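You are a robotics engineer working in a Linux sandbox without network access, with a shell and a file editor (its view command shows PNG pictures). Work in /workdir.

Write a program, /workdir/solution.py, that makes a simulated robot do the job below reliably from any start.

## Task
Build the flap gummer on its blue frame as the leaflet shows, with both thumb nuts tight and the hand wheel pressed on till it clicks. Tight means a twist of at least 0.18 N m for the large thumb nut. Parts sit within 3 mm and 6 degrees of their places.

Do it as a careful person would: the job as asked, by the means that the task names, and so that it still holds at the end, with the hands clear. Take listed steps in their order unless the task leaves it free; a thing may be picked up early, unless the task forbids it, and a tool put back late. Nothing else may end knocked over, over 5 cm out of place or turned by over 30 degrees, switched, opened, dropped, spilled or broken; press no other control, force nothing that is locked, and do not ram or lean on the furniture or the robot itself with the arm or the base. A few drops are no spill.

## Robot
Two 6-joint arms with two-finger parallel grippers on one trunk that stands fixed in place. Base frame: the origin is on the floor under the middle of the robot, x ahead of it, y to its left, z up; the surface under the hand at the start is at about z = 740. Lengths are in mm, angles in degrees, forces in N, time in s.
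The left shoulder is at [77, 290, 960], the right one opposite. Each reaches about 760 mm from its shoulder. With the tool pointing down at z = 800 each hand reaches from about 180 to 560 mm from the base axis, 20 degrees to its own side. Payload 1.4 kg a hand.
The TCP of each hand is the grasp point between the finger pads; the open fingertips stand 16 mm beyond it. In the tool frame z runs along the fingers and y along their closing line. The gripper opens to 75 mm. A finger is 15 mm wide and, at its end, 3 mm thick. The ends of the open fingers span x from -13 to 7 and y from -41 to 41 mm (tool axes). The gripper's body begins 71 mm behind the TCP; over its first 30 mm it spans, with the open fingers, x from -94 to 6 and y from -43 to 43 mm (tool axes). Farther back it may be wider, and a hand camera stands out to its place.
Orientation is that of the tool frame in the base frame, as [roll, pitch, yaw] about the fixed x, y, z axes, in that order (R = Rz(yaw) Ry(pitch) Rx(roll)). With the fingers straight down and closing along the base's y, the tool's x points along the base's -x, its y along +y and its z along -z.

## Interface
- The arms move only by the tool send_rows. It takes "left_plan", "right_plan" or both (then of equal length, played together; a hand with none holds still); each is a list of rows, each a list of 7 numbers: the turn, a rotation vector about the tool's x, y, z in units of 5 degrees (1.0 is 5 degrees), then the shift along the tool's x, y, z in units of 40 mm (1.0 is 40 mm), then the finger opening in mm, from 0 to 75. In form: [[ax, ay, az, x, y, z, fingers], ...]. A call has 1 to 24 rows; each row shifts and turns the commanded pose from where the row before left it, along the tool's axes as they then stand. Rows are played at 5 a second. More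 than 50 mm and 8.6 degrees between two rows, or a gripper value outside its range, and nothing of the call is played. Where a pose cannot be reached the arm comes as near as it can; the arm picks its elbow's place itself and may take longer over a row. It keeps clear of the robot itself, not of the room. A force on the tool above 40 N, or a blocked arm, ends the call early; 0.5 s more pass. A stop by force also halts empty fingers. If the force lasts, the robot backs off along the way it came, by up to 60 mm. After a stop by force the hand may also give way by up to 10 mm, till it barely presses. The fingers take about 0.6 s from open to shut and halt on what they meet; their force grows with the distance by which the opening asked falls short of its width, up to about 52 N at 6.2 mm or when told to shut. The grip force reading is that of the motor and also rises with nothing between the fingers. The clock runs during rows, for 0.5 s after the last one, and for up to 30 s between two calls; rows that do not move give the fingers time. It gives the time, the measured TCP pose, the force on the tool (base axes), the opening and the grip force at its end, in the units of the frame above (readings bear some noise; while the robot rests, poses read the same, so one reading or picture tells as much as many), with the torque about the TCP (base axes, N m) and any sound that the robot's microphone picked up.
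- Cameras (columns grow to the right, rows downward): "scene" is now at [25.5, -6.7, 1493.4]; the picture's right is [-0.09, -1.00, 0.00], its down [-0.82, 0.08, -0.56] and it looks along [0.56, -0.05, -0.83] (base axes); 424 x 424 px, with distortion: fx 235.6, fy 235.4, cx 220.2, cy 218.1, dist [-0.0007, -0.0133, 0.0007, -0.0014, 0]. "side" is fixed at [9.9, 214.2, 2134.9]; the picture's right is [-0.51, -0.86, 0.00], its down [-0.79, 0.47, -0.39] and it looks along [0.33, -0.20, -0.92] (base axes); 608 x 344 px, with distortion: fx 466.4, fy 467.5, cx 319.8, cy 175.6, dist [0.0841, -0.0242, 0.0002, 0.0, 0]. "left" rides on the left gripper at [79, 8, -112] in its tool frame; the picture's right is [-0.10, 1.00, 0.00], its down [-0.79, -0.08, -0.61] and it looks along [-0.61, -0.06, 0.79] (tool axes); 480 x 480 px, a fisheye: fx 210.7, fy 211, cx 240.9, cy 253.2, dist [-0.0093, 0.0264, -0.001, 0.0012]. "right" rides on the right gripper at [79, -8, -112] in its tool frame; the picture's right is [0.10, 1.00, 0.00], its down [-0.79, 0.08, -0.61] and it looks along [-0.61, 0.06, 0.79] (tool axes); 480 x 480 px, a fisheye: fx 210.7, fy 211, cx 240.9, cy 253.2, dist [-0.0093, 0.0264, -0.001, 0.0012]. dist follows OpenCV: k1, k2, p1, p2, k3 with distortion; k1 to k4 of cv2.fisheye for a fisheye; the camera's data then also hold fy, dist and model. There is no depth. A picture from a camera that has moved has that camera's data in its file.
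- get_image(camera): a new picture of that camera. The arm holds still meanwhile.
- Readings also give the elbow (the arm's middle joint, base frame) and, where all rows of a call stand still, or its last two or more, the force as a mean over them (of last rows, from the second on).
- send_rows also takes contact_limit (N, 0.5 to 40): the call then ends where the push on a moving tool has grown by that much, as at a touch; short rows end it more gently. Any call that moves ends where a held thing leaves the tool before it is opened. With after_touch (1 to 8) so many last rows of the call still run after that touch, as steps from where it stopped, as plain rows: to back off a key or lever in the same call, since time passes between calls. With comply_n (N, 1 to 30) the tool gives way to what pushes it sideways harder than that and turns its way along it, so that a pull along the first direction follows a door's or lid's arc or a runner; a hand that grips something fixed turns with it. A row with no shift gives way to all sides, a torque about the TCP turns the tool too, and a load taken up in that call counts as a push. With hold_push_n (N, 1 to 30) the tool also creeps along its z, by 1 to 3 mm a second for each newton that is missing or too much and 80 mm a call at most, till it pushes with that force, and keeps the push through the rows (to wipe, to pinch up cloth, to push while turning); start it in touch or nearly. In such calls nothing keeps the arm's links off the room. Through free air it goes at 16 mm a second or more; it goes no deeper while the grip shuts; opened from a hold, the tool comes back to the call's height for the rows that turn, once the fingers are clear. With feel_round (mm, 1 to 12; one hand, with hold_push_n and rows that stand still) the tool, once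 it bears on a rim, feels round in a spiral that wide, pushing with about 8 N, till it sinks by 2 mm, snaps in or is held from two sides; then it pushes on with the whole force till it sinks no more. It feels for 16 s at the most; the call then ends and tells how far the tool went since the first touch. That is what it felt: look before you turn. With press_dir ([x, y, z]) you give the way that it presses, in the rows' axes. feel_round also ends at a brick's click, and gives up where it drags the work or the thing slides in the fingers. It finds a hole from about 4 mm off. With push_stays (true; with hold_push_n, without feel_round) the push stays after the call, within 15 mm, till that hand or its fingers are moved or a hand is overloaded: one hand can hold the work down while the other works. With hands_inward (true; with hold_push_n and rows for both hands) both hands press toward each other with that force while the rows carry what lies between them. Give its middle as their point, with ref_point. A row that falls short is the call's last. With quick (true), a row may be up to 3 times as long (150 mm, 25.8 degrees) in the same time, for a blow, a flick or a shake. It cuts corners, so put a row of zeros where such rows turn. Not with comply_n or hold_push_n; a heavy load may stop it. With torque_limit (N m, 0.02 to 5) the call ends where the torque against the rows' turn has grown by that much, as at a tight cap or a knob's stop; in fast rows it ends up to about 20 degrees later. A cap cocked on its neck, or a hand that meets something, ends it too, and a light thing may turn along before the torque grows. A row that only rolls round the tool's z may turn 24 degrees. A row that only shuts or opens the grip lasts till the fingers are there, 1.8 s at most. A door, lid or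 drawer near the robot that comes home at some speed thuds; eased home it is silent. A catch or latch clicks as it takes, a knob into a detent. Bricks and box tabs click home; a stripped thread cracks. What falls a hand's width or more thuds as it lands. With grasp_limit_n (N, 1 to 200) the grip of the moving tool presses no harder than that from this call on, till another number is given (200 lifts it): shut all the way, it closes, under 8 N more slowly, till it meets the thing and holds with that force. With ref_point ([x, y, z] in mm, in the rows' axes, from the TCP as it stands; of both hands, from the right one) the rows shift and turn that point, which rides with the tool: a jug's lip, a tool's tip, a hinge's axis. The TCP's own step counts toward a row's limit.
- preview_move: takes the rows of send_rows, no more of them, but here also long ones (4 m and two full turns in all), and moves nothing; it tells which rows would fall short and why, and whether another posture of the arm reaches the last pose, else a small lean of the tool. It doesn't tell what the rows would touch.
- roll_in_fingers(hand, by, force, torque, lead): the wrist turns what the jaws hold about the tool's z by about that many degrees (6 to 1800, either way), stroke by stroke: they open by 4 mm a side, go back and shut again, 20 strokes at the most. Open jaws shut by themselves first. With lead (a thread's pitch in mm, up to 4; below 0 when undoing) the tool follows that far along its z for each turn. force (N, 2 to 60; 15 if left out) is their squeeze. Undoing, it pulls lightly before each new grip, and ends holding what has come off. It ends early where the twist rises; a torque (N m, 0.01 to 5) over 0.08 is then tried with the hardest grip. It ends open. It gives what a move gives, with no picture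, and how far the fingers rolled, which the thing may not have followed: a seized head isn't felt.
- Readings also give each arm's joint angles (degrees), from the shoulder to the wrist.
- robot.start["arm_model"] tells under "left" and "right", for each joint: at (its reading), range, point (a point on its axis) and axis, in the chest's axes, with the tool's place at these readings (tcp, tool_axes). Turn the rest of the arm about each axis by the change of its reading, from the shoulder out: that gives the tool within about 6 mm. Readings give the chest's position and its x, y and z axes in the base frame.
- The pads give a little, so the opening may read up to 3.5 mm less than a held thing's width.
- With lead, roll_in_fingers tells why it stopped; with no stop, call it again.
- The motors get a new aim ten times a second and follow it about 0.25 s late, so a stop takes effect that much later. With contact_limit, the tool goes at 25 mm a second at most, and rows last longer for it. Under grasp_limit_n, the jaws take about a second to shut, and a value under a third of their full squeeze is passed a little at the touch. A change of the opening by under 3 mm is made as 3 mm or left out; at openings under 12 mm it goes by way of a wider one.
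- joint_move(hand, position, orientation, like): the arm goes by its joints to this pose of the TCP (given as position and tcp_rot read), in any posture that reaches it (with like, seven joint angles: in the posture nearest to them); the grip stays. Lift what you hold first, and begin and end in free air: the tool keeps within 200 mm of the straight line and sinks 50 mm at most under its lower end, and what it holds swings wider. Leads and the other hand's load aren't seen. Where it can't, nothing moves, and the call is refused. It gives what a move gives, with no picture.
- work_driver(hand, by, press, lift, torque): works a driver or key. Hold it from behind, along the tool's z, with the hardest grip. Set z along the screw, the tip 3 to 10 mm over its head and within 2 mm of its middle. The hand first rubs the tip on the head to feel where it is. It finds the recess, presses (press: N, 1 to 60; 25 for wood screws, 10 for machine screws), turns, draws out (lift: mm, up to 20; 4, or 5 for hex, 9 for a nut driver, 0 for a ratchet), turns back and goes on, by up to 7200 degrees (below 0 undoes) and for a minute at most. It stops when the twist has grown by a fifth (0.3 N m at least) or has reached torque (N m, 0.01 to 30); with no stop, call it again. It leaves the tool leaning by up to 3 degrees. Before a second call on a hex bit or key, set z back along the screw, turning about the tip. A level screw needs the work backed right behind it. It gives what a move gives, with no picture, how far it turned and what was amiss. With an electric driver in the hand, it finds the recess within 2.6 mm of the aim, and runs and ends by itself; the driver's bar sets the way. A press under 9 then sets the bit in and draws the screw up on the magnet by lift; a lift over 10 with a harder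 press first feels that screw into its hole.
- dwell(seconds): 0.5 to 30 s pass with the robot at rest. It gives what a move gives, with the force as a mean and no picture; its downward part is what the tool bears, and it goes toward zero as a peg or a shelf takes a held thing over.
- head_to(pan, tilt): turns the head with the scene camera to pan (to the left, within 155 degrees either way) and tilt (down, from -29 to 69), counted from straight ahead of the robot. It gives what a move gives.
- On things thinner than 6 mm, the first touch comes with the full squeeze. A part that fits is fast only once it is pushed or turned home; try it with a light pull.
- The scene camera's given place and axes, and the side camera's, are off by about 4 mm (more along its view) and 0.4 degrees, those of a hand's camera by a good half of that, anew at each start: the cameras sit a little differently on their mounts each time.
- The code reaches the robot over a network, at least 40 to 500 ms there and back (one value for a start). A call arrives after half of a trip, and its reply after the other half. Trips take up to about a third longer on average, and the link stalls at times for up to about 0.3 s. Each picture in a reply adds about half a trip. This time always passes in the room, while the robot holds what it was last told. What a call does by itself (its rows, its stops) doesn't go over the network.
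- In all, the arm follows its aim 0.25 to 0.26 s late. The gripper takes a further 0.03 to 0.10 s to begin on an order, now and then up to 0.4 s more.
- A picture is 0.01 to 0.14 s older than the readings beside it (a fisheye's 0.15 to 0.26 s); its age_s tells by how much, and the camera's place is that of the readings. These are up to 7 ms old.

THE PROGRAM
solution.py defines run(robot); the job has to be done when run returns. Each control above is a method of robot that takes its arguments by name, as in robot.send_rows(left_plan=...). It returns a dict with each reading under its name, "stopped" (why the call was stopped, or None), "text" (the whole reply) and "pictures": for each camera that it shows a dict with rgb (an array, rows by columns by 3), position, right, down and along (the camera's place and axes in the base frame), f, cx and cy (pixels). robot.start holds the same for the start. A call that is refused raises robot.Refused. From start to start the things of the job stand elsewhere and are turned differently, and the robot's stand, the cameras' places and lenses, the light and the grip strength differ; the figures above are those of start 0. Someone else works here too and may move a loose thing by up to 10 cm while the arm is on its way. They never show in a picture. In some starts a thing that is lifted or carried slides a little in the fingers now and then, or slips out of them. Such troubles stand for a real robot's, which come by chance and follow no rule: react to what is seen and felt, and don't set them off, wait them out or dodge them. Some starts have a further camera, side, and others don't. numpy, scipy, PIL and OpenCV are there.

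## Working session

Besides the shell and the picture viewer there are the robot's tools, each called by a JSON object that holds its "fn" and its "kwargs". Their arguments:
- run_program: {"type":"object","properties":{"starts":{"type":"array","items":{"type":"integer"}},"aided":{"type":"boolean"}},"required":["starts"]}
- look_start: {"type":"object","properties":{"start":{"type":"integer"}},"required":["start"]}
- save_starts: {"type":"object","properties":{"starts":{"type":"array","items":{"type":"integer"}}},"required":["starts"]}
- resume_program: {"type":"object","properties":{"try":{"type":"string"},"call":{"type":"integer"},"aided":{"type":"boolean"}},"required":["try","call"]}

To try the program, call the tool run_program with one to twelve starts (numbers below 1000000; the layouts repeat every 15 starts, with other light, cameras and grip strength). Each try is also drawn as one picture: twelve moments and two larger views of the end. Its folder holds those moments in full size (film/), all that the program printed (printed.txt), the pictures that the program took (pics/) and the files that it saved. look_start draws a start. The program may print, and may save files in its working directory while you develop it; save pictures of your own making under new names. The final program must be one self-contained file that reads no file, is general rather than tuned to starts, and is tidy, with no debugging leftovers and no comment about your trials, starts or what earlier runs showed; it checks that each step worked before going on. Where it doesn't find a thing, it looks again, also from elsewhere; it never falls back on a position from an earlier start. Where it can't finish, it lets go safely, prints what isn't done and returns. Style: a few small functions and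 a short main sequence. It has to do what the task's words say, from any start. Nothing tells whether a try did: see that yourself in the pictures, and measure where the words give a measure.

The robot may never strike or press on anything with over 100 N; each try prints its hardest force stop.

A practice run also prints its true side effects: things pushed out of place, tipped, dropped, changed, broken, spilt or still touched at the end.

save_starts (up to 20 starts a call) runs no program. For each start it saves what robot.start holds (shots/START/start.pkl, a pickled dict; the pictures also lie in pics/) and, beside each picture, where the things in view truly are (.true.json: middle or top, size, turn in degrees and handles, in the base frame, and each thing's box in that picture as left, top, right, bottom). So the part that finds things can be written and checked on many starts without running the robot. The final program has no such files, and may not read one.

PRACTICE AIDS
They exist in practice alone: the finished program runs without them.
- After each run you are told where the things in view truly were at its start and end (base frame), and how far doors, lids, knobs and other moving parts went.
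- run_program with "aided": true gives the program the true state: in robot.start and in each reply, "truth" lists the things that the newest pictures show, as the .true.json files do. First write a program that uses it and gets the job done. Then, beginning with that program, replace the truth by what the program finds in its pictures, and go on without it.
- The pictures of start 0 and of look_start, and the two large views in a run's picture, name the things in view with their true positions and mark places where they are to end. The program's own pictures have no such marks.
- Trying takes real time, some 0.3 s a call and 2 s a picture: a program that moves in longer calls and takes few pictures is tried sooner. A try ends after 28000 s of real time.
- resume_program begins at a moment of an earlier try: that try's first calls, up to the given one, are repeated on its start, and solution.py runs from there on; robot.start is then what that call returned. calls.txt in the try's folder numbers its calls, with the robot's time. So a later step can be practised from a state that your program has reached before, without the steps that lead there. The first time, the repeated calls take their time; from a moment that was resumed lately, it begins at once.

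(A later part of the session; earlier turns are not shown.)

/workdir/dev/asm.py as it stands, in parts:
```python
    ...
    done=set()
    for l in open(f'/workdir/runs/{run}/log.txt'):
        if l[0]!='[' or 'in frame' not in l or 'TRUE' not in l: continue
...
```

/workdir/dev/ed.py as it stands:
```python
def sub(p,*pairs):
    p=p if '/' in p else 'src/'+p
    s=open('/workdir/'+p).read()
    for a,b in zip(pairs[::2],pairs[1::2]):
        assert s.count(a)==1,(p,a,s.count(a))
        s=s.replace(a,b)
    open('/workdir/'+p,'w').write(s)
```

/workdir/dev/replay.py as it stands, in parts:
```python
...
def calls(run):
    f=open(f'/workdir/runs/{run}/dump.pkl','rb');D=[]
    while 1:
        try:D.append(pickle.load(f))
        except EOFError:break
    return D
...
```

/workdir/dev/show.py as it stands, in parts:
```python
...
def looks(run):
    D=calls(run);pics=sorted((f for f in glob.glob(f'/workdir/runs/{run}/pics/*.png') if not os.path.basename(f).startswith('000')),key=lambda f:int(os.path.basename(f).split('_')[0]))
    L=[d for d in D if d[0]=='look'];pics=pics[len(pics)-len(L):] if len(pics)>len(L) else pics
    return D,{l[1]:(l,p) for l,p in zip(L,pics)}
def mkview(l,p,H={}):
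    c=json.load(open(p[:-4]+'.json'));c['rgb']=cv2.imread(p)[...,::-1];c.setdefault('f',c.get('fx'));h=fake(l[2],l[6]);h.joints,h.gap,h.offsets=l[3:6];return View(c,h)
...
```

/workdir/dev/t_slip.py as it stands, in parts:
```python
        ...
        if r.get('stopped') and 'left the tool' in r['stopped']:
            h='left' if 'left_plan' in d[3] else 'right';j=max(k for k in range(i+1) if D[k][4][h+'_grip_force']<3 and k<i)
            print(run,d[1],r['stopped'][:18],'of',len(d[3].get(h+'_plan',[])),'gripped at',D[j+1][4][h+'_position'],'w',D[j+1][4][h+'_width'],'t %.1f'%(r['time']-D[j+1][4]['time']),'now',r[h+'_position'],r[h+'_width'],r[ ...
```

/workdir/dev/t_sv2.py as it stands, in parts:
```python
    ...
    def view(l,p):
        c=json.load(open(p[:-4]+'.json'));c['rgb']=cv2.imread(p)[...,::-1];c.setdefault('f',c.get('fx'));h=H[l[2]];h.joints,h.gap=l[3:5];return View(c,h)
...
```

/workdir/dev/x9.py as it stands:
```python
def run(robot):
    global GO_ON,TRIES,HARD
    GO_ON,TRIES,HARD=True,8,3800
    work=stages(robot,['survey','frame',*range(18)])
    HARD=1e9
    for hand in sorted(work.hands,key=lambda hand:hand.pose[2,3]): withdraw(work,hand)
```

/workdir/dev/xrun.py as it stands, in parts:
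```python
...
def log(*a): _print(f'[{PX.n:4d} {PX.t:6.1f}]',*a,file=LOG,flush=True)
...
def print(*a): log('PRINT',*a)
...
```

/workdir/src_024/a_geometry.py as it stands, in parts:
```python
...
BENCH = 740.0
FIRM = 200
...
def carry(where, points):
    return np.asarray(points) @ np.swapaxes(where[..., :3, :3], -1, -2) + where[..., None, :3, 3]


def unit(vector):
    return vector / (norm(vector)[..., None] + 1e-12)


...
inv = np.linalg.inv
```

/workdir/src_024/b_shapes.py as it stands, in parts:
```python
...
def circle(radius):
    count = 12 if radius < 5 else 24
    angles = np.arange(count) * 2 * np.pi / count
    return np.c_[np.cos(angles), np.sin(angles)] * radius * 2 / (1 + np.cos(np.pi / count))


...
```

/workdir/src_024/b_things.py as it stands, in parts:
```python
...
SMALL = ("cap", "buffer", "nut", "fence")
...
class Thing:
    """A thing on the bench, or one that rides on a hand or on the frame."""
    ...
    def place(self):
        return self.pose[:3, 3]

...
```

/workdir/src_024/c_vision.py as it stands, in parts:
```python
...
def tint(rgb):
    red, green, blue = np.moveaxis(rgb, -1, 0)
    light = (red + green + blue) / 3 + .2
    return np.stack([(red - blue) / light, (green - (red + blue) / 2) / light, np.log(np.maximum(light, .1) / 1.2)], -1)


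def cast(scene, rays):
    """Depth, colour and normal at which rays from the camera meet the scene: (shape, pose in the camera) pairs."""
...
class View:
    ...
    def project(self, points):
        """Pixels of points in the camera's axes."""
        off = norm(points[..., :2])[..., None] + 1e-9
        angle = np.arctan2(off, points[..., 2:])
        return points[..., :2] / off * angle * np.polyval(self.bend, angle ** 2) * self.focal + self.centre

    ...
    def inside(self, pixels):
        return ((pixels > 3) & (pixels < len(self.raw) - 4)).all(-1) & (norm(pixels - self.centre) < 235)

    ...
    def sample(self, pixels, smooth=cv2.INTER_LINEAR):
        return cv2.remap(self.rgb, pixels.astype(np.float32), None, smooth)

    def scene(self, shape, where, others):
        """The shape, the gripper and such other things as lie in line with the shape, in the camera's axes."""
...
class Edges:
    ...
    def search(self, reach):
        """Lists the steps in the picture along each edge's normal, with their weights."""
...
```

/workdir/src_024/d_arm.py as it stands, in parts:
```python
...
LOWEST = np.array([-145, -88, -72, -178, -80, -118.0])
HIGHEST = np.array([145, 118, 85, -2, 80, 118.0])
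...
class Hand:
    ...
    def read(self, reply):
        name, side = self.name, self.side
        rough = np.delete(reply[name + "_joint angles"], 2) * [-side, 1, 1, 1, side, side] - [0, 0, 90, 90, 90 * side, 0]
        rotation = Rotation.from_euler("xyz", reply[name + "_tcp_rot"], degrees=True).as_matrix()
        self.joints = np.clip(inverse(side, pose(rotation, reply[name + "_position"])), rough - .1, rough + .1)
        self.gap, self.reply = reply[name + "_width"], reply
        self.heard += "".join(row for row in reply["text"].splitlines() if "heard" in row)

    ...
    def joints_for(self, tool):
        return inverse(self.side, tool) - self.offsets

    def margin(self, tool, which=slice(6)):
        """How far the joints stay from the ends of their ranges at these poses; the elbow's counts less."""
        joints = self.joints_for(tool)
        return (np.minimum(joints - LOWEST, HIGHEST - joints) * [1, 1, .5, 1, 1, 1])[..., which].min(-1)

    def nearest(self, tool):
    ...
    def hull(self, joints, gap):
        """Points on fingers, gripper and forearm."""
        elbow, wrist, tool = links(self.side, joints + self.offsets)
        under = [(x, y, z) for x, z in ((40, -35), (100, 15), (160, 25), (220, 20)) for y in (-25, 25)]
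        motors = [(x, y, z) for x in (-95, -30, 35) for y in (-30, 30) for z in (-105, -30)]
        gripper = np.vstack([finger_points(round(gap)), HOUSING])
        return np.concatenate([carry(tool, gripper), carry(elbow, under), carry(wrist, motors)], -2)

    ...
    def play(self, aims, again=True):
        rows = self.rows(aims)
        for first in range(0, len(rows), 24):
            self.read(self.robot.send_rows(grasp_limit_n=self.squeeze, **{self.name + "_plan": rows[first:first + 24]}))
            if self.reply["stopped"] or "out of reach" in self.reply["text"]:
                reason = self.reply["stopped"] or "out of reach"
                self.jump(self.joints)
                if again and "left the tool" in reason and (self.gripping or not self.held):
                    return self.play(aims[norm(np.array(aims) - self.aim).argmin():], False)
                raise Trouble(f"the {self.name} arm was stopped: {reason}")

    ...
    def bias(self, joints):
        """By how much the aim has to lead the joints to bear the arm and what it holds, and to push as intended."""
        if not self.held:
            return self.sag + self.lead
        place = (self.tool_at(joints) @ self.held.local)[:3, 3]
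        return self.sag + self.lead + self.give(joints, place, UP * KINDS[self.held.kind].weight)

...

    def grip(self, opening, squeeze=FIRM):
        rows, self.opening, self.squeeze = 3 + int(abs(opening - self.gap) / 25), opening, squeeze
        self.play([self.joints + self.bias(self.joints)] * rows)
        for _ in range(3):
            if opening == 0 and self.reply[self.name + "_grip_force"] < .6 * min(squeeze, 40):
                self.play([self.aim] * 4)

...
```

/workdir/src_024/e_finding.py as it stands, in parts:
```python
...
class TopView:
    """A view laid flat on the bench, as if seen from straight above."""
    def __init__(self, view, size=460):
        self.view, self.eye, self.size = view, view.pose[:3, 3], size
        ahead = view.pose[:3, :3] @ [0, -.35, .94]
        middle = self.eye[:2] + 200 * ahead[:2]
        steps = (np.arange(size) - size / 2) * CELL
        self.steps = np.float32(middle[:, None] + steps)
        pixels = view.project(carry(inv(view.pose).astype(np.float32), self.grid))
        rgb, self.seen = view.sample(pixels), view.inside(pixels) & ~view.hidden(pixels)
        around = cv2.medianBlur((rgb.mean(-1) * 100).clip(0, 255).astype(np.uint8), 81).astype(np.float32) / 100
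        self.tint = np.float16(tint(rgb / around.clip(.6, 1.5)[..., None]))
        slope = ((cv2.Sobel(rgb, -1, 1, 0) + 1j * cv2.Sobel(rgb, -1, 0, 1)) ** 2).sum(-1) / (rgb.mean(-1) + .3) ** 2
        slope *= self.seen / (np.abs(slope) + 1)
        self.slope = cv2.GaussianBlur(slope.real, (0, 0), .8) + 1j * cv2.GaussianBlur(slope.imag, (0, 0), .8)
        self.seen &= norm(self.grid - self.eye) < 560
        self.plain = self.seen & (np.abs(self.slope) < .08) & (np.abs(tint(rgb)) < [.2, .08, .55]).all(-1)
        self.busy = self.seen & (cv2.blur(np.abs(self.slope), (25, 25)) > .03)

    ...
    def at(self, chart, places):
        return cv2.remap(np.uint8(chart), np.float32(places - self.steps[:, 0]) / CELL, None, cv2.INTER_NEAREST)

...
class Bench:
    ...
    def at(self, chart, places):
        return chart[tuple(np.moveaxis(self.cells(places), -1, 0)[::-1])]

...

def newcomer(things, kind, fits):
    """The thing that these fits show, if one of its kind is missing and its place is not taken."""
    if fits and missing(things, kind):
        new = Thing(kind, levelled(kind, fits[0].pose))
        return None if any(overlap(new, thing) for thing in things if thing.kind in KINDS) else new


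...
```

```bash
cd /workdir; cat src/i_frame.py | sed -n 1,184p
```

```text
# ---------------------------------------------------------------- bringing the frame within reach

OUTLINE = np.array([(x, y, 0) for x in range(-105, 106, 15) for y in range(-70, 71, 14) if abs(x) == 105 or abs(y) == 70])
# The room that the hand wheel needs, and the friction of the frame on the bench: its force and its lever.
APRON = np.mgrid[105:171:13, -25:56:16, 0:1].reshape(3, -1).T
DRAG, LEVER = 19.0, 107.0
# The frame is towed in straight strokes by one of its pins, which is free to turn between the fingers.
PULLS = [(shift(s * x, y, z), heading) for s in BOTH for x, y, z in ((66, -51.1, 77), (90, 35.4, 123))
         for heading in range(0, 360, 20)]
Tow = collections.namedtuple("Tow", "cost effort path strokes")


def trailing(pin, heading):
    """The frame's poses, in the axes of the first, while a pin is drawn along a straight line."""
    path, step = [np.eye(4)], about("z", heading) @ [20, 0, 0]
    for _ in range(6):
        at = (path[-1] @ pin)[:3, 3]
        lever = (at - path[-1][:3, 3]) * [1, 1, 0]
        swing = about("z", np.degrees(np.cross(lever, step)[2] / (LEVER ** 2 + lever @ lever)))
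        path.append(pose(swing, at + step) @ shift(*-at) @ path[-1])
    return path


def swept(path, margin):
    """The frame's corners along a path, and with a margin at its end."""
    return [*carry(np.array(path), OUTLINE), carry(path[-1], OUTLINE + margin * np.sign(OUTLINE)), carry(path[-1], APRON)]


def in_the_way(work, path):
    chart = work.bench.covered(swept(path, 14), 12)
    return [part for part in work.loose if part.kind not in ("brass roller", "red roller", "table")
            and work.bench.at(chart, part.corners).any()]


def from_shoulders(work, places):
    return (places[..., None, :] - [hand.shoulder for hand in work.hands]) * [1, 1, 0]


def awkwardness(work, sites, room):
    """A rough cost of building at these sites: seats far from the shoulders or near the trunk, the hand wheel's end
    turned away, the rollers' hand too far off, and too little room around."""
    kinds, seats = zip(*STEPS)
    places = carry(sites, np.array(seats)[:, :3, 3])
    rays = from_shoulders(work, places)
    reach, wheel = norm(rays), kinds.index("wheel")
    away = np.einsum("...ij,...j->...i", unit(rays[..., wheel, :, :]), sites[..., :3, 0])
    side = norm(from_shoulders(work, next(part.place for part in work.loose if part.kind == "brass roller"))).argmin()
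    return (np.maximum(reach.min(-1) - 455, 0) @ [.2 if kind == "nut" else .015 for kind in kinds]
            + np.maximum(290 - places[..., 0].min(-1), 0) / 4
            + (40 * np.maximum(away + .1, 0) + np.maximum(reach[..., wheel, :] - 500, 0) / 6).min(-1)
            + np.maximum(reach[..., kinds.index("brass roller"), side] - 540, 0) / 5
            + 20 * np.exp(-work.bench.at(room, carry(sites, OUTLINE)).min(-1) / 10))


def hindrance(work, site):
    """What the seats cost beyond the least with the frame here. The rollers cannot be set down on their way."""
    things, costs = [Thing("frame", site), *[thing for thing in work.things if thing.kind in ("rack", "rest")]], []
    for kind, seat in STEPS:
        goal = seat_station(work, kind, site @ seat, things)
        sources = [start_station(work, part) for part in work.loose if part.kind == kind and "roller" in kind]
        costs.append(route(*sources or [goal], goal)[0] - (22 if kind == "wheel" else 16))
    return np.clip(costs, 0, 200).sum() / 2


def distinct(tows):
    """The cheapest of the tows that end at about the same site, the cheapest first."""
    cells = {}
    for tow in sorted(tows, key=lambda tow: tow.cost):
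        cells.setdefault(tuple((tow.path[-1][:2, [0, 3]] // [.25, 50]).ravel()), tow)
    return list(cells.values())


def tows(work):
    """Ways to tow the frame, from none to several strokes."""
    bench, start = work.bench, levelled("frame", work.frame.pose)
    fixed = [thing.corners for thing in work.things if thing.kind in ("rack", "rest", "table")]
    room, lane, litter = bench.room(fixed), bench.room(fixed, False), bench.covered([part.corners for part in work.loose], 12)
    least = min(15, bench.at(lane, carry(start, OUTLINE)).min())
    pins, paths = np.array([[pin] for pin, _ in PULLS]), np.array([trailing(*pull) for pull in PULLS])
    found = beam = [Tow(awkwardness(work, start, room), 0, [start], [])]
    for _ in range(7):
        longer = []
        for tow in beam:
            ways = tow.path[-1] @ paths
            outlines, grips = carry(ways, OUTLINE), (ways @ pins)[..., :3, 3]
            able = (bench.at(lane, outlines).min(-1) >= least) & (norm(from_shoulders(work, grips)).min(-1) < 640) & (grips[..., 0] > 260)
            efforts = tow.effort + 4 + np.cumsum(np.where(able, .15 + .3 * bench.at(litter, outlines).any(-1), np.inf), 1)
            costs = efforts + awkwardness(work, ways, room)
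            longer += [Tow(costs[i, n], efforts[i, n], [*tow.path, *ways[i, 1:n + 1]], [*tow.strokes, (pins[i, 0], ways[i, :n + 1])])
                       for i, n in np.argwhere(costs < tow.cost + 15) if n in (2, 4, 6)]
        beam = distinct(longer)[:80]
        found = found + beam
    return found[0], distinct(found[1:])


def tow_hold(work, pin, path):
    """The best hand for a stroke, and its tool's pose at the start; or None."""
    places, choices = (path @ pin)[:, :3, 3], []
    for hand, yaw, tilt in itertools.product(work.hands, range(0, 360, 15), range(-40, 51, 10)):
        tools = pose(about("z", yaw) @ about("y", -tilt) @ DOWN, places) @ PAD
        if np.isfinite(cost := strain(hand, tools, 30).max()):
            cost += max(yielding(hand, tool, (DRAG + 2) * unit(places[-1] - places[0])) for tool in tools[[0, -1]])
            choices.append((cost + unlucky(work, tools).max(), hand, tools))
    for cost, hand, tools in sorted(choices, key=lambda choice: choice[0]):
        if np.isfinite(cost) and all(np.isfinite(crowding(hand, tool, 26, [Thing("frame", where), *work.besides(work.frame)], 2))
                                     for tool, where in zip(tools[::2], path[::2])):
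            return hand, tools[0]


def choose_tow(work):
    """The tow after which the frame is best put together."""
    stay, others = tows(work)
    best = stay.cost + hindrance(work, stay.path[0]), stay
    for tow in others[:40]:
        cost = tow.cost + 1.5 * len(in_the_way(work, tow.path))
        if cost < best[0] and (cost := cost + hindrance(work, tow.path[-1])) < best[0] and tow_hold(work, *tow.strokes[0]):
            best = cost, tow
    return best[1]


def take_pin(work, hand, hold):
    """Shuts the fingers on a pin; hold is the tool's pose in the frame's axes."""
    hand.opening = 26
    travel(work, hand, shift(z=60) @ work.frame.pose @ hold)
    see_frame(work, hand.look(), 15)
    hand.move(shift(z=30) @ work.frame.pose @ hold, .5)
    see_frame(work, hand.look())
    goal = work.frame.pose @ hold
    lower(hand, goal)
    hand.settle(goal, goal[:3, 3], np.array([3, 3, 3, 1.2, 1.2, 1.5]), tries=3)
    hand.grip(0)


def drag(work, hand, pin, path):
    """Tows the frame by the gripped pin, leading the soft joints by what the friction takes."""
    start, learned = hand.pose, np.zeros(6)
    for before, after in [*zip(path, path[1:]), path[-2:], path[-2:]]:
        if not hand.gripping:
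            raise Trouble("the pin is not between the fingers")
        step = np.r_[(after - before)[:3, 3], LEVER * np.radians(difference(before, after)[2])]
        goal = shift(*((after - path[0]) @ pin)[:3, 3]) @ start
        joints = hand.nearest(goal)
        hand.lead = learned + hand.give(joints, goal[:3, 3], DRAG * unit(step)[:3])
        hand.glide([joints], .3, False)
        learned = np.clip(learned + .4 * (joints - hand.joints), -8, 8)
        work.frame.put(shift(*(hand.pose - goal)[:2, 3]) @ after)


def pull(work, pin, path):
    """Tows the frame by one stroke and looks where it has got to."""
    hand, tool = tow_hold(work, pin, path) or (None, None)
    if hand:
        try:
            take_pin(work, hand, inv(path[0]) @ tool)
            drag(work, hand, pin, levelled("frame", work.frame.pose) @ inv(path[0]) @ path)
        except Trouble:
            work.mishaps.append(hand.pose)
        release(hand, 70 * UP)
        see_frame(work, hand.look(), 20)


def clear_way(work, path):
    """Sets aside the loose parts that lie on this path of the frame, or beside its end."""
    for part in sorted(in_the_way(work, path), key=lambda part: norm(part.place)):
        with contextlib.suppress(Trouble):
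            if part in work.things:
                set_aside(work, part, path[-1])


def bring_frame(work):
    """Clears a way and tows the frame to where the hands can work on it."""
    for _ in range(12):
        tow = choose_tow(work)
        work.reserved = swept(tow.path, 25)
        if not tow.strokes:
            break
        clear_way(work, tow.path)
        try:
            pull(work, *tow.strokes[0])
        except Trouble:
            take_stock(work, "brass roller")
    work.reserved = swept([work.frame.pose], 25)
```

```bash
cd /workdir; cat > dev/smo.py <<'E'
import glob,re,sys,collections
import numpy as np
R=collections.defaultdict(list)
for f in sorted(glob.glob('/workdir/runs/02[34]_*/log.txt')):
    buf=[];sunk=None
    for l in open(f):
        if l[0]!='[': continue
        n=int(l[1:5]);t=l[14:].strip()
        if t.startswith('sink '): sunk=t.split()[1]
        if t.startswith('fit ') and 'in frame' in t:
            if buf and buf[0][0]!=n: buf=[]
            buf.append((n,t))
        if t.startswith('see_mounted') and len(buf)==5:
            k=buf[0][1].split()[1];sh=[float(b[1].split()[2]) for b in buf];m=re.search(r'TRUE.*',buf[0][1])
            mv=re.search(r'moved \[([^]]*)\]',buf[0][1])[1].split()
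            R[k].append(sh[0])
            if sh[0]<.42 or max(sh)>sh[0]+.08 or sunk!='True' or abs(float(mv[5]))>4: print(f[14:25],n,k,sunk,sh,'h0 moved',' '.join(mv),m[0] if m else '')
for k,r in R.items(): print(k,len(r),np.percentile(r,[0,10,50]))
E
./py dev/smo.py
```

```text
Traceback (most recent call last):
  File "/workdir/dev/smo.py", line 14, in <module>
    k=buf[0][1].split()[1];sh=[float(b[1].split()[2]) for b in buf];m=re.search(r'TRUE.*',buf[0][1])
                               ~~~~~^^^^^^^^^^^^^^^^^
ValueError: could not convert string to float: 'roller'
```

```bash
cd /workdir; sed -i "s/t=l\[14:\].strip()/t=l[14:].strip().replace(' roller','_roller')/" dev/smo.py; ./py dev/smo.py | cut -c1-190
```

```text
023_start48 520 block False [0.63, 0.63, 0.4, 0.27, 0.18] h0 moved -0.5 -0.2 -0.4 0.9 0.5 0.1 TRUE [-91.2  15.8] foot 78 tilt 0
023_start48 764 buffer True [0.38, 0.4, 0.36, 0.4, 0.38] h0 moved -0.9 0.1 -0. -0. -0.4 1.1 TRUE [-90.9  36.4] foot 119 tilt 0
023_start50 279 block True [0.38, 0.38, 0.3, 0.22, 0.15] h0 moved 0.2 0.6 -0.1 0.2 -0.6 0.3 TRUE [89.3 14.5] foot 46 tilt 0
023_start50 650 cap False [0.6, 0.61, 0.6, 0.46, 0.44] h0 moved -0.7 -6.2 -0.6 1.2 1.7 -0.2 TRUE [89.3 14.5] foot 110 tilt 0
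023_start50 1092 table False [0.75, 0.75, 0.75, 0.74, 0.32] h0 moved 1. -0.3 -0.2 -0. -0.3 3.1 TRUE [ -0.4 -37.1] foot 66 tilt 0
023_start51 270 block True [0.39, 0.35, 0.3, 0.28, 0.28] h0 moved -0.1 -0. 0.1 0.4 -0.1 -0.3 TRUE [-88.9  16.2] foot 46 tilt 0
023_start51 672 buffer False [0.64, 0.61, 0.51, 0.37, 0.29] h0 moved 0.2 -1.1 0. 1.3 -0.2 -0. TRUE [-89.9  35.2] foot 119 tilt 0
023_start56 302 block True [0.41, 0.26, 0.28, 0.26, 0.29] h0 moved -0. 0. -0.3 -0.6 0.1 -0.6 TRUE [-90.2  15.6] foot 46 tilt 0
023_start56 672 cap False [0.68, 0.68, 0.27, 0.2, 0.2] h0 moved 0.3 -0.4 0.4 0. -0. 1.6 TRUE [-90.2  15.6] foot 110 tilt 0
023_start57 673 cap False [0.68, 0.67, 0.65, 0.52, 0.26] h0 moved -0.3 -7.2 0. 1.7 1.1 -2. TRUE [90.5 13.9] foot 110 tilt 0
023_start58 873 cap False [0.72, 0.69, 0.7, 0.1, 0.16] h0 moved 0.4 -1.3 -0. 0.1 -0.4 1.6 TRUE [-89.5  16. ] foot 110 tilt 0
024_start29 902 buffer False [0.72, 0.72, 0.27, 0.13, 0.05] h0 moved 0. 0. 0. 0.9 -0.9 -1.5 TRUE [90.2 36.6] foot 119 tilt 0
024_start35 595 red_roller False [0.68, 0.67, 0.54, 0.21, 0.18] h0 moved -0. 0.3 0.2 -0.2 0.6 0.4 TRUE [ 0.7 14.8] foot 71 tilt 90
024_start35 1190 fence False [0.77, 0.78, 0.28, 0.16, 0.1] h0 moved 0.9 0.1 0.1 -0.4 0.4 1.7 TRUE [-65.9 -36.6] foot 72 tilt 0
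024_start45 621 cap False [0.66, 0.64, 0.5, 0.51, 0.41] h0 moved 0. -0.1 -0.2 1.1 0.5 0.2 TRUE [91.  15.8] foot 110 tilt 0
024_start45 720 buffer True [0.75, 0.52, 0.49, 0.42, 0.37] h0 moved -0. 0. 0. 1. 0.8 -5. TRUE [89.3 35.8] foot 119 tilt 0
024_start45 1479 fence False [0.59, 0.67, 0.28, 0.22, 0.19] h0 moved 0.4 0. -0.6 0.2 -0.7 -3.9 TRUE [ 66.5 -36.5] foot 72 tilt 0
024_start46 1466 table False [0.78, 0.78, 0.77, 0.49, 0.46] h0 moved 0.1 -0.5 -0.2 -0.6 -0.3 3.9 TRUE [ -0.3 -37.2] foot 66 tilt 0
024_start47 273 block True [0.37, 0.37, 0.34, 0.21, 0.21] h0 moved 0.2 -0.9 -0.4 0.4 -0.2 0.2 TRUE [-90.4  15.7] foot 46 tilt 0
024_start47 304 block False [0.39, 0.26, 0.26, 0.22, 0.22] h0 moved -1.1 1.1 -0.3 -0.3 1.1 -1.8 TRUE [90.2 14.8] foot 46 tilt 0
024_start47 672 buffer False [0.64, 0.63, 0.33, 0.27, 0.31] h0 moved 0. -0. 0. 0.6 0.2 -0. TRUE [89.8 34.1] foot 119 tilt 0
024_start47 1128 table False [0.71, 0.71, 0.48, 0.17, 0.13] h0 moved -0.2 0.1 -0.4 0.1 -0.2 1.8 TRUE [  1.2 -36.8] foot 66 tilt 0
024_start52 432 block True [0.35, 0.34, 0.29, 0.31, 0.23] h0 moved 1.1 -0.4 -0.2 -0.2 0. 0.9 TRUE [-88.9  16.2] foot 46 tilt 0
024_start52 909 buffer False [0.77, 0.77, 0.74, 0.65, 0.39] h0 moved -0. -0.1 -0. 1.7 -1. -1. TRUE [91.4 34.7] foot 119 tilt 0
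024_start53 644 buffer True [0.6, 0.72, 0.75, 0.75, 0.57] h0 moved -0. -0. -0. 1.1 0.5 0.1 TRUE [-91.2  34.9] foot 119 tilt 0
024_start53 711 buffer False [0.72, 0.68, 0.66, 0.55, 0.53] h0 moved -0. 0. 0. 0.7 0.3 1.7 TRUE [-91.2  34.9] foot 119 tilt 0
024_start55 400 wiper False [0.68, 0.65, 0.57, 0.33, 0.29] h0 moved -0.7 -0.7 0.1 -1.3 -0. -0.1 TRUE [ 0.4 45.8] foot 50 tilt 0
024_start57 395 block True [0.4, 0.35, 0.32, 0.37, 0.23] h0 moved 0. 0.2 -0.2 0.2 -0. 0.1 TRUE [90.8 14.3] foot 46 tilt 0
024_start57 1532 fence False [0.69, 0.69, 0.71, 0.2, 0.18] h0 moved 0.2 -0. 0.4 0.5 0.2 0.9 TRUE [-65.2 -36.4] foot 72 tilt 0
024_start57 1601 fence True [0.33, 0.69, 0.69, 0.67, 0.41] h0 moved 0.5 -0. 0.3 -3. -0.3 -1.2 TRUE [ 66.6 -36.8] foot 72 tilt 0
024_start57 1619 fence False [0.64, 0.64, 0.64, 0.39, 0.16] h0 moved 0.6 0. 0.6 -0.3 0.1 5.5 TRUE [ 66.4 -37.8] foot 72 tilt 0
024_start69 385 brass_roller False [0.59, 0.57, 0.42, 0.39, 0.31] h0 moved -0. -0.1 0.6 -0.4 -0.3 -0.7 TRUE [ 6.8 15. ] foot 36 tilt 90
block 80 [0.35  0.449 0.6  ]
trough 20 [0.49 0.55 0.58]
brass_roller 20 [0.46  0.488 0.525]
wiper 20 [0.58  0.609 0.675]
red_roller 20 [0.49 0.54 0.6 ]
cap 45 [0.48 0.55 0.66]
buffer 38 [0.38  0.488 0.66 ]
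table 9 [0.71  0.718 0.73 ]
fence 16 [0.33 0.61 0.67]
```

```bash
cd /workdir; cat > dev/drops.py <<'E'
from show import *
import re
np.set_printoptions(precision=0,suppress=True)
for run in sorted(glob.glob('/workdir/runs/02[0-9]_*')):
    run=run.split('/')[-1]
    if not os.path.exists(f'/workdir/runs/{run}/log.txt'): continue
    Ls=[(int(l[1:5]),float(l[6:l.index(']')]),l[l.index(']')+1:].strip()) for l in open(f'/workdir/runs/{run}/log.txt') if l[0]=='[']
    D=None;plan=None;grip=None
    for i,(n,t,s) in enumerate(Ls):
        if s.startswith('fit') and 'frame' not in s.split()[1]: plan=s.split()[1]
        if s.startswith('grip 0/'): grip=(n,t)
        if s.startswith('PRINT') and 'left the tool' in s or 'thud' in s:
            if D is None: D={d[1]:d for d in calls(run) if d[0]=='call'}
            m=n-1 if s.startswith('PRINT') else n;r=D[m][4];h='left' if 'left_plan' in D[m][3] else 'right'
            if 'thud' in s and 'left the tool' in s: continue
            nxt=[x[2][:60] for x in Ls[i:i+14] if x[2].startswith(('search','survey'))][:1]
            print(run,m,plan,'calls since grip',m-grip[0],'s %.0f'%(t-grip[1]),np.array(r[h+'_position'])-[0,0,740],'thud' if any('thud' in x[2] for x in Ls[max(0,i-4):i+1]) else '',nxt)
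E
./py dev/drops.py | sed 's/offsets.*//'
```

```text
Traceback (most recent call last):
  File "/workdir/dev/drops.py", line 17, in <module>
    print(run,m,plan,'calls since grip',m-grip[0],'s %.0f'%(t-grip[1]),np.array(r[h+'_position'])-[0,0,740],'thud' if any('thud' in x[2] for x in Ls[max(0,i-4):i+1]) else '',nxt)
                                          ~~~~^^^
TypeError: 'NoneType' object is not subscriptable
```

```bash
cd /workdir; sed -i "s/grip=None/grip=(0,0)/" dev/drops.py; ./py dev/drops.py | sed 's/offsets.*//'
```

```text
020_start30 337 buffer calls since grip 337 s 680 [ 557. -220.   18.]  ['search 21 missing [] 
020_start35 182 nut calls since grip 182 s 356 [ 556. -171.   52.]  ['search 21 missing [] 
020_start69 106 cap calls since grip 106 s 211 [402. 261. 188.] thud ['search 21 missing [] 
023_start48 142 block calls since grip 2 s 5 [384. 126. 196.] thud ['search 21 missing [] 
023_start58 384 block calls since grip 1 s 3 [413. 418.  63.]  ['search 21 missing [] 
023_start58 518 brass calls since grip 2 s 6 [520. 287. 206.] thud ['search 21 missing [] 
023_start58 1111 nut calls since grip 2 s 6 [ 535. -211.   88.]  ['search 21 missing [] 
023_start58 1131 nut calls since grip 2 s 6 [ 488. -161.   71.]  ['search 21 missing [] 
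023_start58 1151 nut calls since grip 1 s 3 [ 468. -213.   52.]  ['search 21 missing [] 
024_start29 106 block calls since grip 1 s 2 [ 339. -187.   68.]  ['search 21 missing [] 
024_start29 244 block calls since grip 2 s 6 [ 298. -269.  197.]  ['search 21 missing [] 
024_start53 277 brass calls since grip 1 s 3 [469. 286.  80.]  ['search 21 missing [] 
024_start53 1977 nut calls since grip 2 s 6 [370. 141. 191.] thud ["search 19 missing ['buffer', 'nut'] 
```

```bash
cd /workdir; cat > /tmp/e1.py <<'E'
from ed import sub
sub('d_arm.py',
'''        motors = [(x, y, z) for x in (-95, -30, 35) for y in (-30, 30) for z in (-105, -30)]
''','''        motors = np.mgrid[-32:106:15.2, -35:36:14, -108:-39:34].reshape(3, -1).T
''',
'''        joints = self.joints_for(tool)
        return (np.minimum(joints - LOWEST, HIGHEST - joints) * [1, 1, .5, 1, 1, 1])[..., which].min(-1)
''','''        joints, highest = self.joints_for(tool), HIGHEST - [0, 0, 0, 1 + max(self.offsets[3], 0), 0, 0]
        return (np.minimum(joints - LOWEST, highest - joints) * [1, 1, .5, 1, 1, 1])[..., which].min(-1)
''',
'''                if again and "left the tool" in reason and (self.gripping or not self.held):
''','''                if again and ("left the tool" in reason or "reach" in reason) and (self.gripping or not self.held):
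''',
'''        self.play([self.joints + self.bias(self.joints)] * rows)
        for _ in range(3):
''','''        with contextlib.suppress(Trouble) if opening == 0 else contextlib.nullcontext():
            self.play([self.joints + self.bias(self.joints)] * rows)
        for _ in range(3):
''',
'''    def grip(self, opening, squeeze=FIRM):
''','''    def grip(self, opening, squeeze=FIRM):
        """Moves the fingers. A stop as they shut is only the knock of the first touch."""
''')
sub('e_finding.py',
'''        self.plain = self.seen & (np.abs(self.slope) < .08) & (np.abs(tint(rgb)) < [.2, .08, .55]).all(-1)
''','''        self.grey = (np.abs(tint(rgb)) < [.2, .08, .55]).all(-1) & (self.tint[..., 2] > -.3)
        self.plain = self.seen & self.grey & (np.abs(self.slope) < .08)
''')
E
./py /tmp/e1.py; dev/mk.sh dev/xrun.py dev/x9.py; cat > dev/ring.py <<'E'
from show import *
import collections
R=collections.defaultdict(list)
for run in sorted(glob.glob('/workdir/runs/02[34]_*')):
    run=run.split('/')[-1];D,L=looks(run)
    for d in D:
        if d[0]=='fit' and d[7] in('nut','buffer') and d[11][3]>8 and d[9][2,3]<760 and d[10]>.33 and d[1] in L:
            v=mkview(*L[d[1]]);top=TopView(v);part=Thing(d[7],d[9]);out=[]
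            for r in (6,10,14):
                ring=part.place[:2]+circle(part.shape.high[0]+r)[None]
                seen=top.at(top.seen,ring)>0;out+=[top.at(top.grey,ring)[seen].mean() if seen.any() else 1]
            R[d[7]].append(out)
            if out[1]<.8 or d[10]<.55: print(run,d[1],d[7],'%.2f'%d[10],np.round(out,2))
for k,r in R.items(): print(k,len(r),np.percentile(r,[5,50],0))
E
./py dev/ring.py
```

```text
023_start45 656 buffer 0.86 [0.79 0.79 0.88]
023_start45 971 nut 0.73 [0.67 0.79 0.79]
023_start46 777 nut 0.44 [0.38 0.42 0.42]
023_start46 905 nut 0.46 [0.21 0.42 0.42]
023_start46 930 nut 0.45 [0.04 0.25 0.46]
023_start46 951 nut 0.77 [0.71 0.79 0.88]
023_start46 1102 nut 0.45 [0.25 0.38 0.33]
023_start46 1105 nut 0.46 [0.21 0.25 0.29]
023_start46 1201 nut 0.75 [0.67 0.75 0.79]
023_start48 957 nut 0.80 [0.71 0.79 0.92]
023_start50 762 buffer 0.57 [0.62 0.67 0.67]
023_start51 699 nut 0.78 [0.67 0.79 0.83]
023_start51 885 nut 0.77 [0.67 0.79 0.79]
023_start58 1086 nut 0.69 [0.71 0.75 0.83]
023_start58 1144 nut 0.64 [0.62 0.71 0.71]
023_start58 1165 nut 0.71 [0.67 0.79 0.79]
024_start29 975 nut 0.74 [0.75 0.75 0.83]
024_start45 625 buffer 0.85 [0.75 0.79 0.88]
024_start46 807 nut 0.75 [0.67 0.79 0.79]
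024_start46 993 nut 0.75 [0.71 0.75 0.79]
024_start53 837 buffer 0.38 [0.08 0.21 0.25]
024_start53 1220 nut 0.76 [0.71 0.79 1.  ]
024_start53 1609 nut 0.82 [0.71 0.75 0.96]
024_start53 1969 nut 0.75 [0.71 0.79 0.83]
024_start55 694 nut 0.49 [0.12 0.33 0.46]
024_start55 697 nut 0.49 [0.21 0.29 0.46]
024_start55 843 nut 0.41 [0.12 0.12 0.21]
024_start55 932 nut 0.74 [0.67 0.79 0.83]
024_start57 1250 nut 0.76 [0.71 0.75 0.79]
024_start57 1273 nut 0.54 [0.92 1.   1.  ]
buffer 64 [[0.75 0.8  0.88]
 [1.   1.   1.  ]]
nut 82 [[0.21 0.34 0.42]
 [0.77 1.   1.  ]]
```

```bash
cd /workdir; cat > /tmp/e2.py <<'E'
from ed import sub
sub('e_finding.py',
'''        self.grey = (np.abs(tint(rgb)) < [.2, .08, .55]).all(-1) & (self.tint[..., 2] > -.3)
        self.plain = self.seen & self.grey & (np.abs(self.slope) < .08)
''','''        grey = (np.abs(tint(rgb)) < [.2, .08, .55]).all(-1) & (self.tint[..., 2] > -.3)
        self.plain = self.seen & grey & (np.abs(self.slope) < .08)
''',
'''def newcomer(things, kind, fits):
''','''def bench_around(view, part, others):
    """How much of the bench shows close around a part; little, if it is only a piece of some other thing."""
    radii = part.shape.high[:2].max() + np.array([10, 40, 60])
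    rings = np.insert(part.place[:2] + radii[:, None, None] * unit(circle(10)), 2, BENCH, -1)
    rays = unit(carry(inv(view.pose), rings))
    pixels, depths = view.project(rays), cast(view.scene(part.shape, part.pose, others), np.vstack(rays))[0]
    rgb, seen = view.sample(pixels), view.inside(pixels) & (depths.reshape(3, -1) > 1e3)
    grey = (np.abs(tint(rgb[0] / np.median(rgb[seen], 0))) < [.2, .08, .3]).all(-1) if seen.any() else seen[0]
    return (grey[seen[0]].sum() + 1) / (seen[0].sum() + 1)


def newcomer(things, kind, fits):
''')
E
./py /tmp/e2.py; dev/mk.sh dev/xrun.py dev/x9.py; cat > dev/ring.py <<'E'
from show import *
import collections
R=collections.defaultdict(list)
for run in sorted(glob.glob('/workdir/runs/02[34]_*')):
    run=run.split('/')[-1];D,L=looks(run)
    for d in D:
        if d[0]=='fit' and d[7] in(*SMALL,'wheel') and d[11][3]>8 and d[9][2,3]<760 and d[10]>.33 and d[1] in L:
            v=mkview(*L[d[1]]);part=Thing(d[7],d[9]);out=bench_around(v,part,[Thing(*t) for t in d[12]])
            R[d[7]].append(out)
            if out<.85 or d[10]<.5: print(run,d[1],d[7],'%.2f'%d[10],np.round(out,2))
for k,r in R.items(): print(k,len(r),np.percentile(r,[5,50],0))
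E
./py dev/ring.py
```

```text
023_start46 638 cap 0.84 0.59
023_start46 777 nut 0.44 0.44
023_start46 905 nut 0.46 0.44
023_start46 930 nut 0.45 0.29
023_start46 1102 nut 0.45 0.4
023_start46 1105 nut 0.46 0.4
023_start50 762 buffer 0.57 0.64
023_start64 944 wheel 0.77 0.76
024_start46 663 cap 0.84 0.64
024_start53 837 buffer 0.38 0.24
024_start55 694 nut 0.49 0.32
024_start55 697 nut 0.49 0.44
024_start55 843 nut 0.41 0.17
cap 61 [0.92 1.  ]
buffer 64 [0.95 1.  ]
nut 82 [0.4 1. ]
wheel 24 [0.89 0.98]
fence 29 [0.95 1.  ]
```

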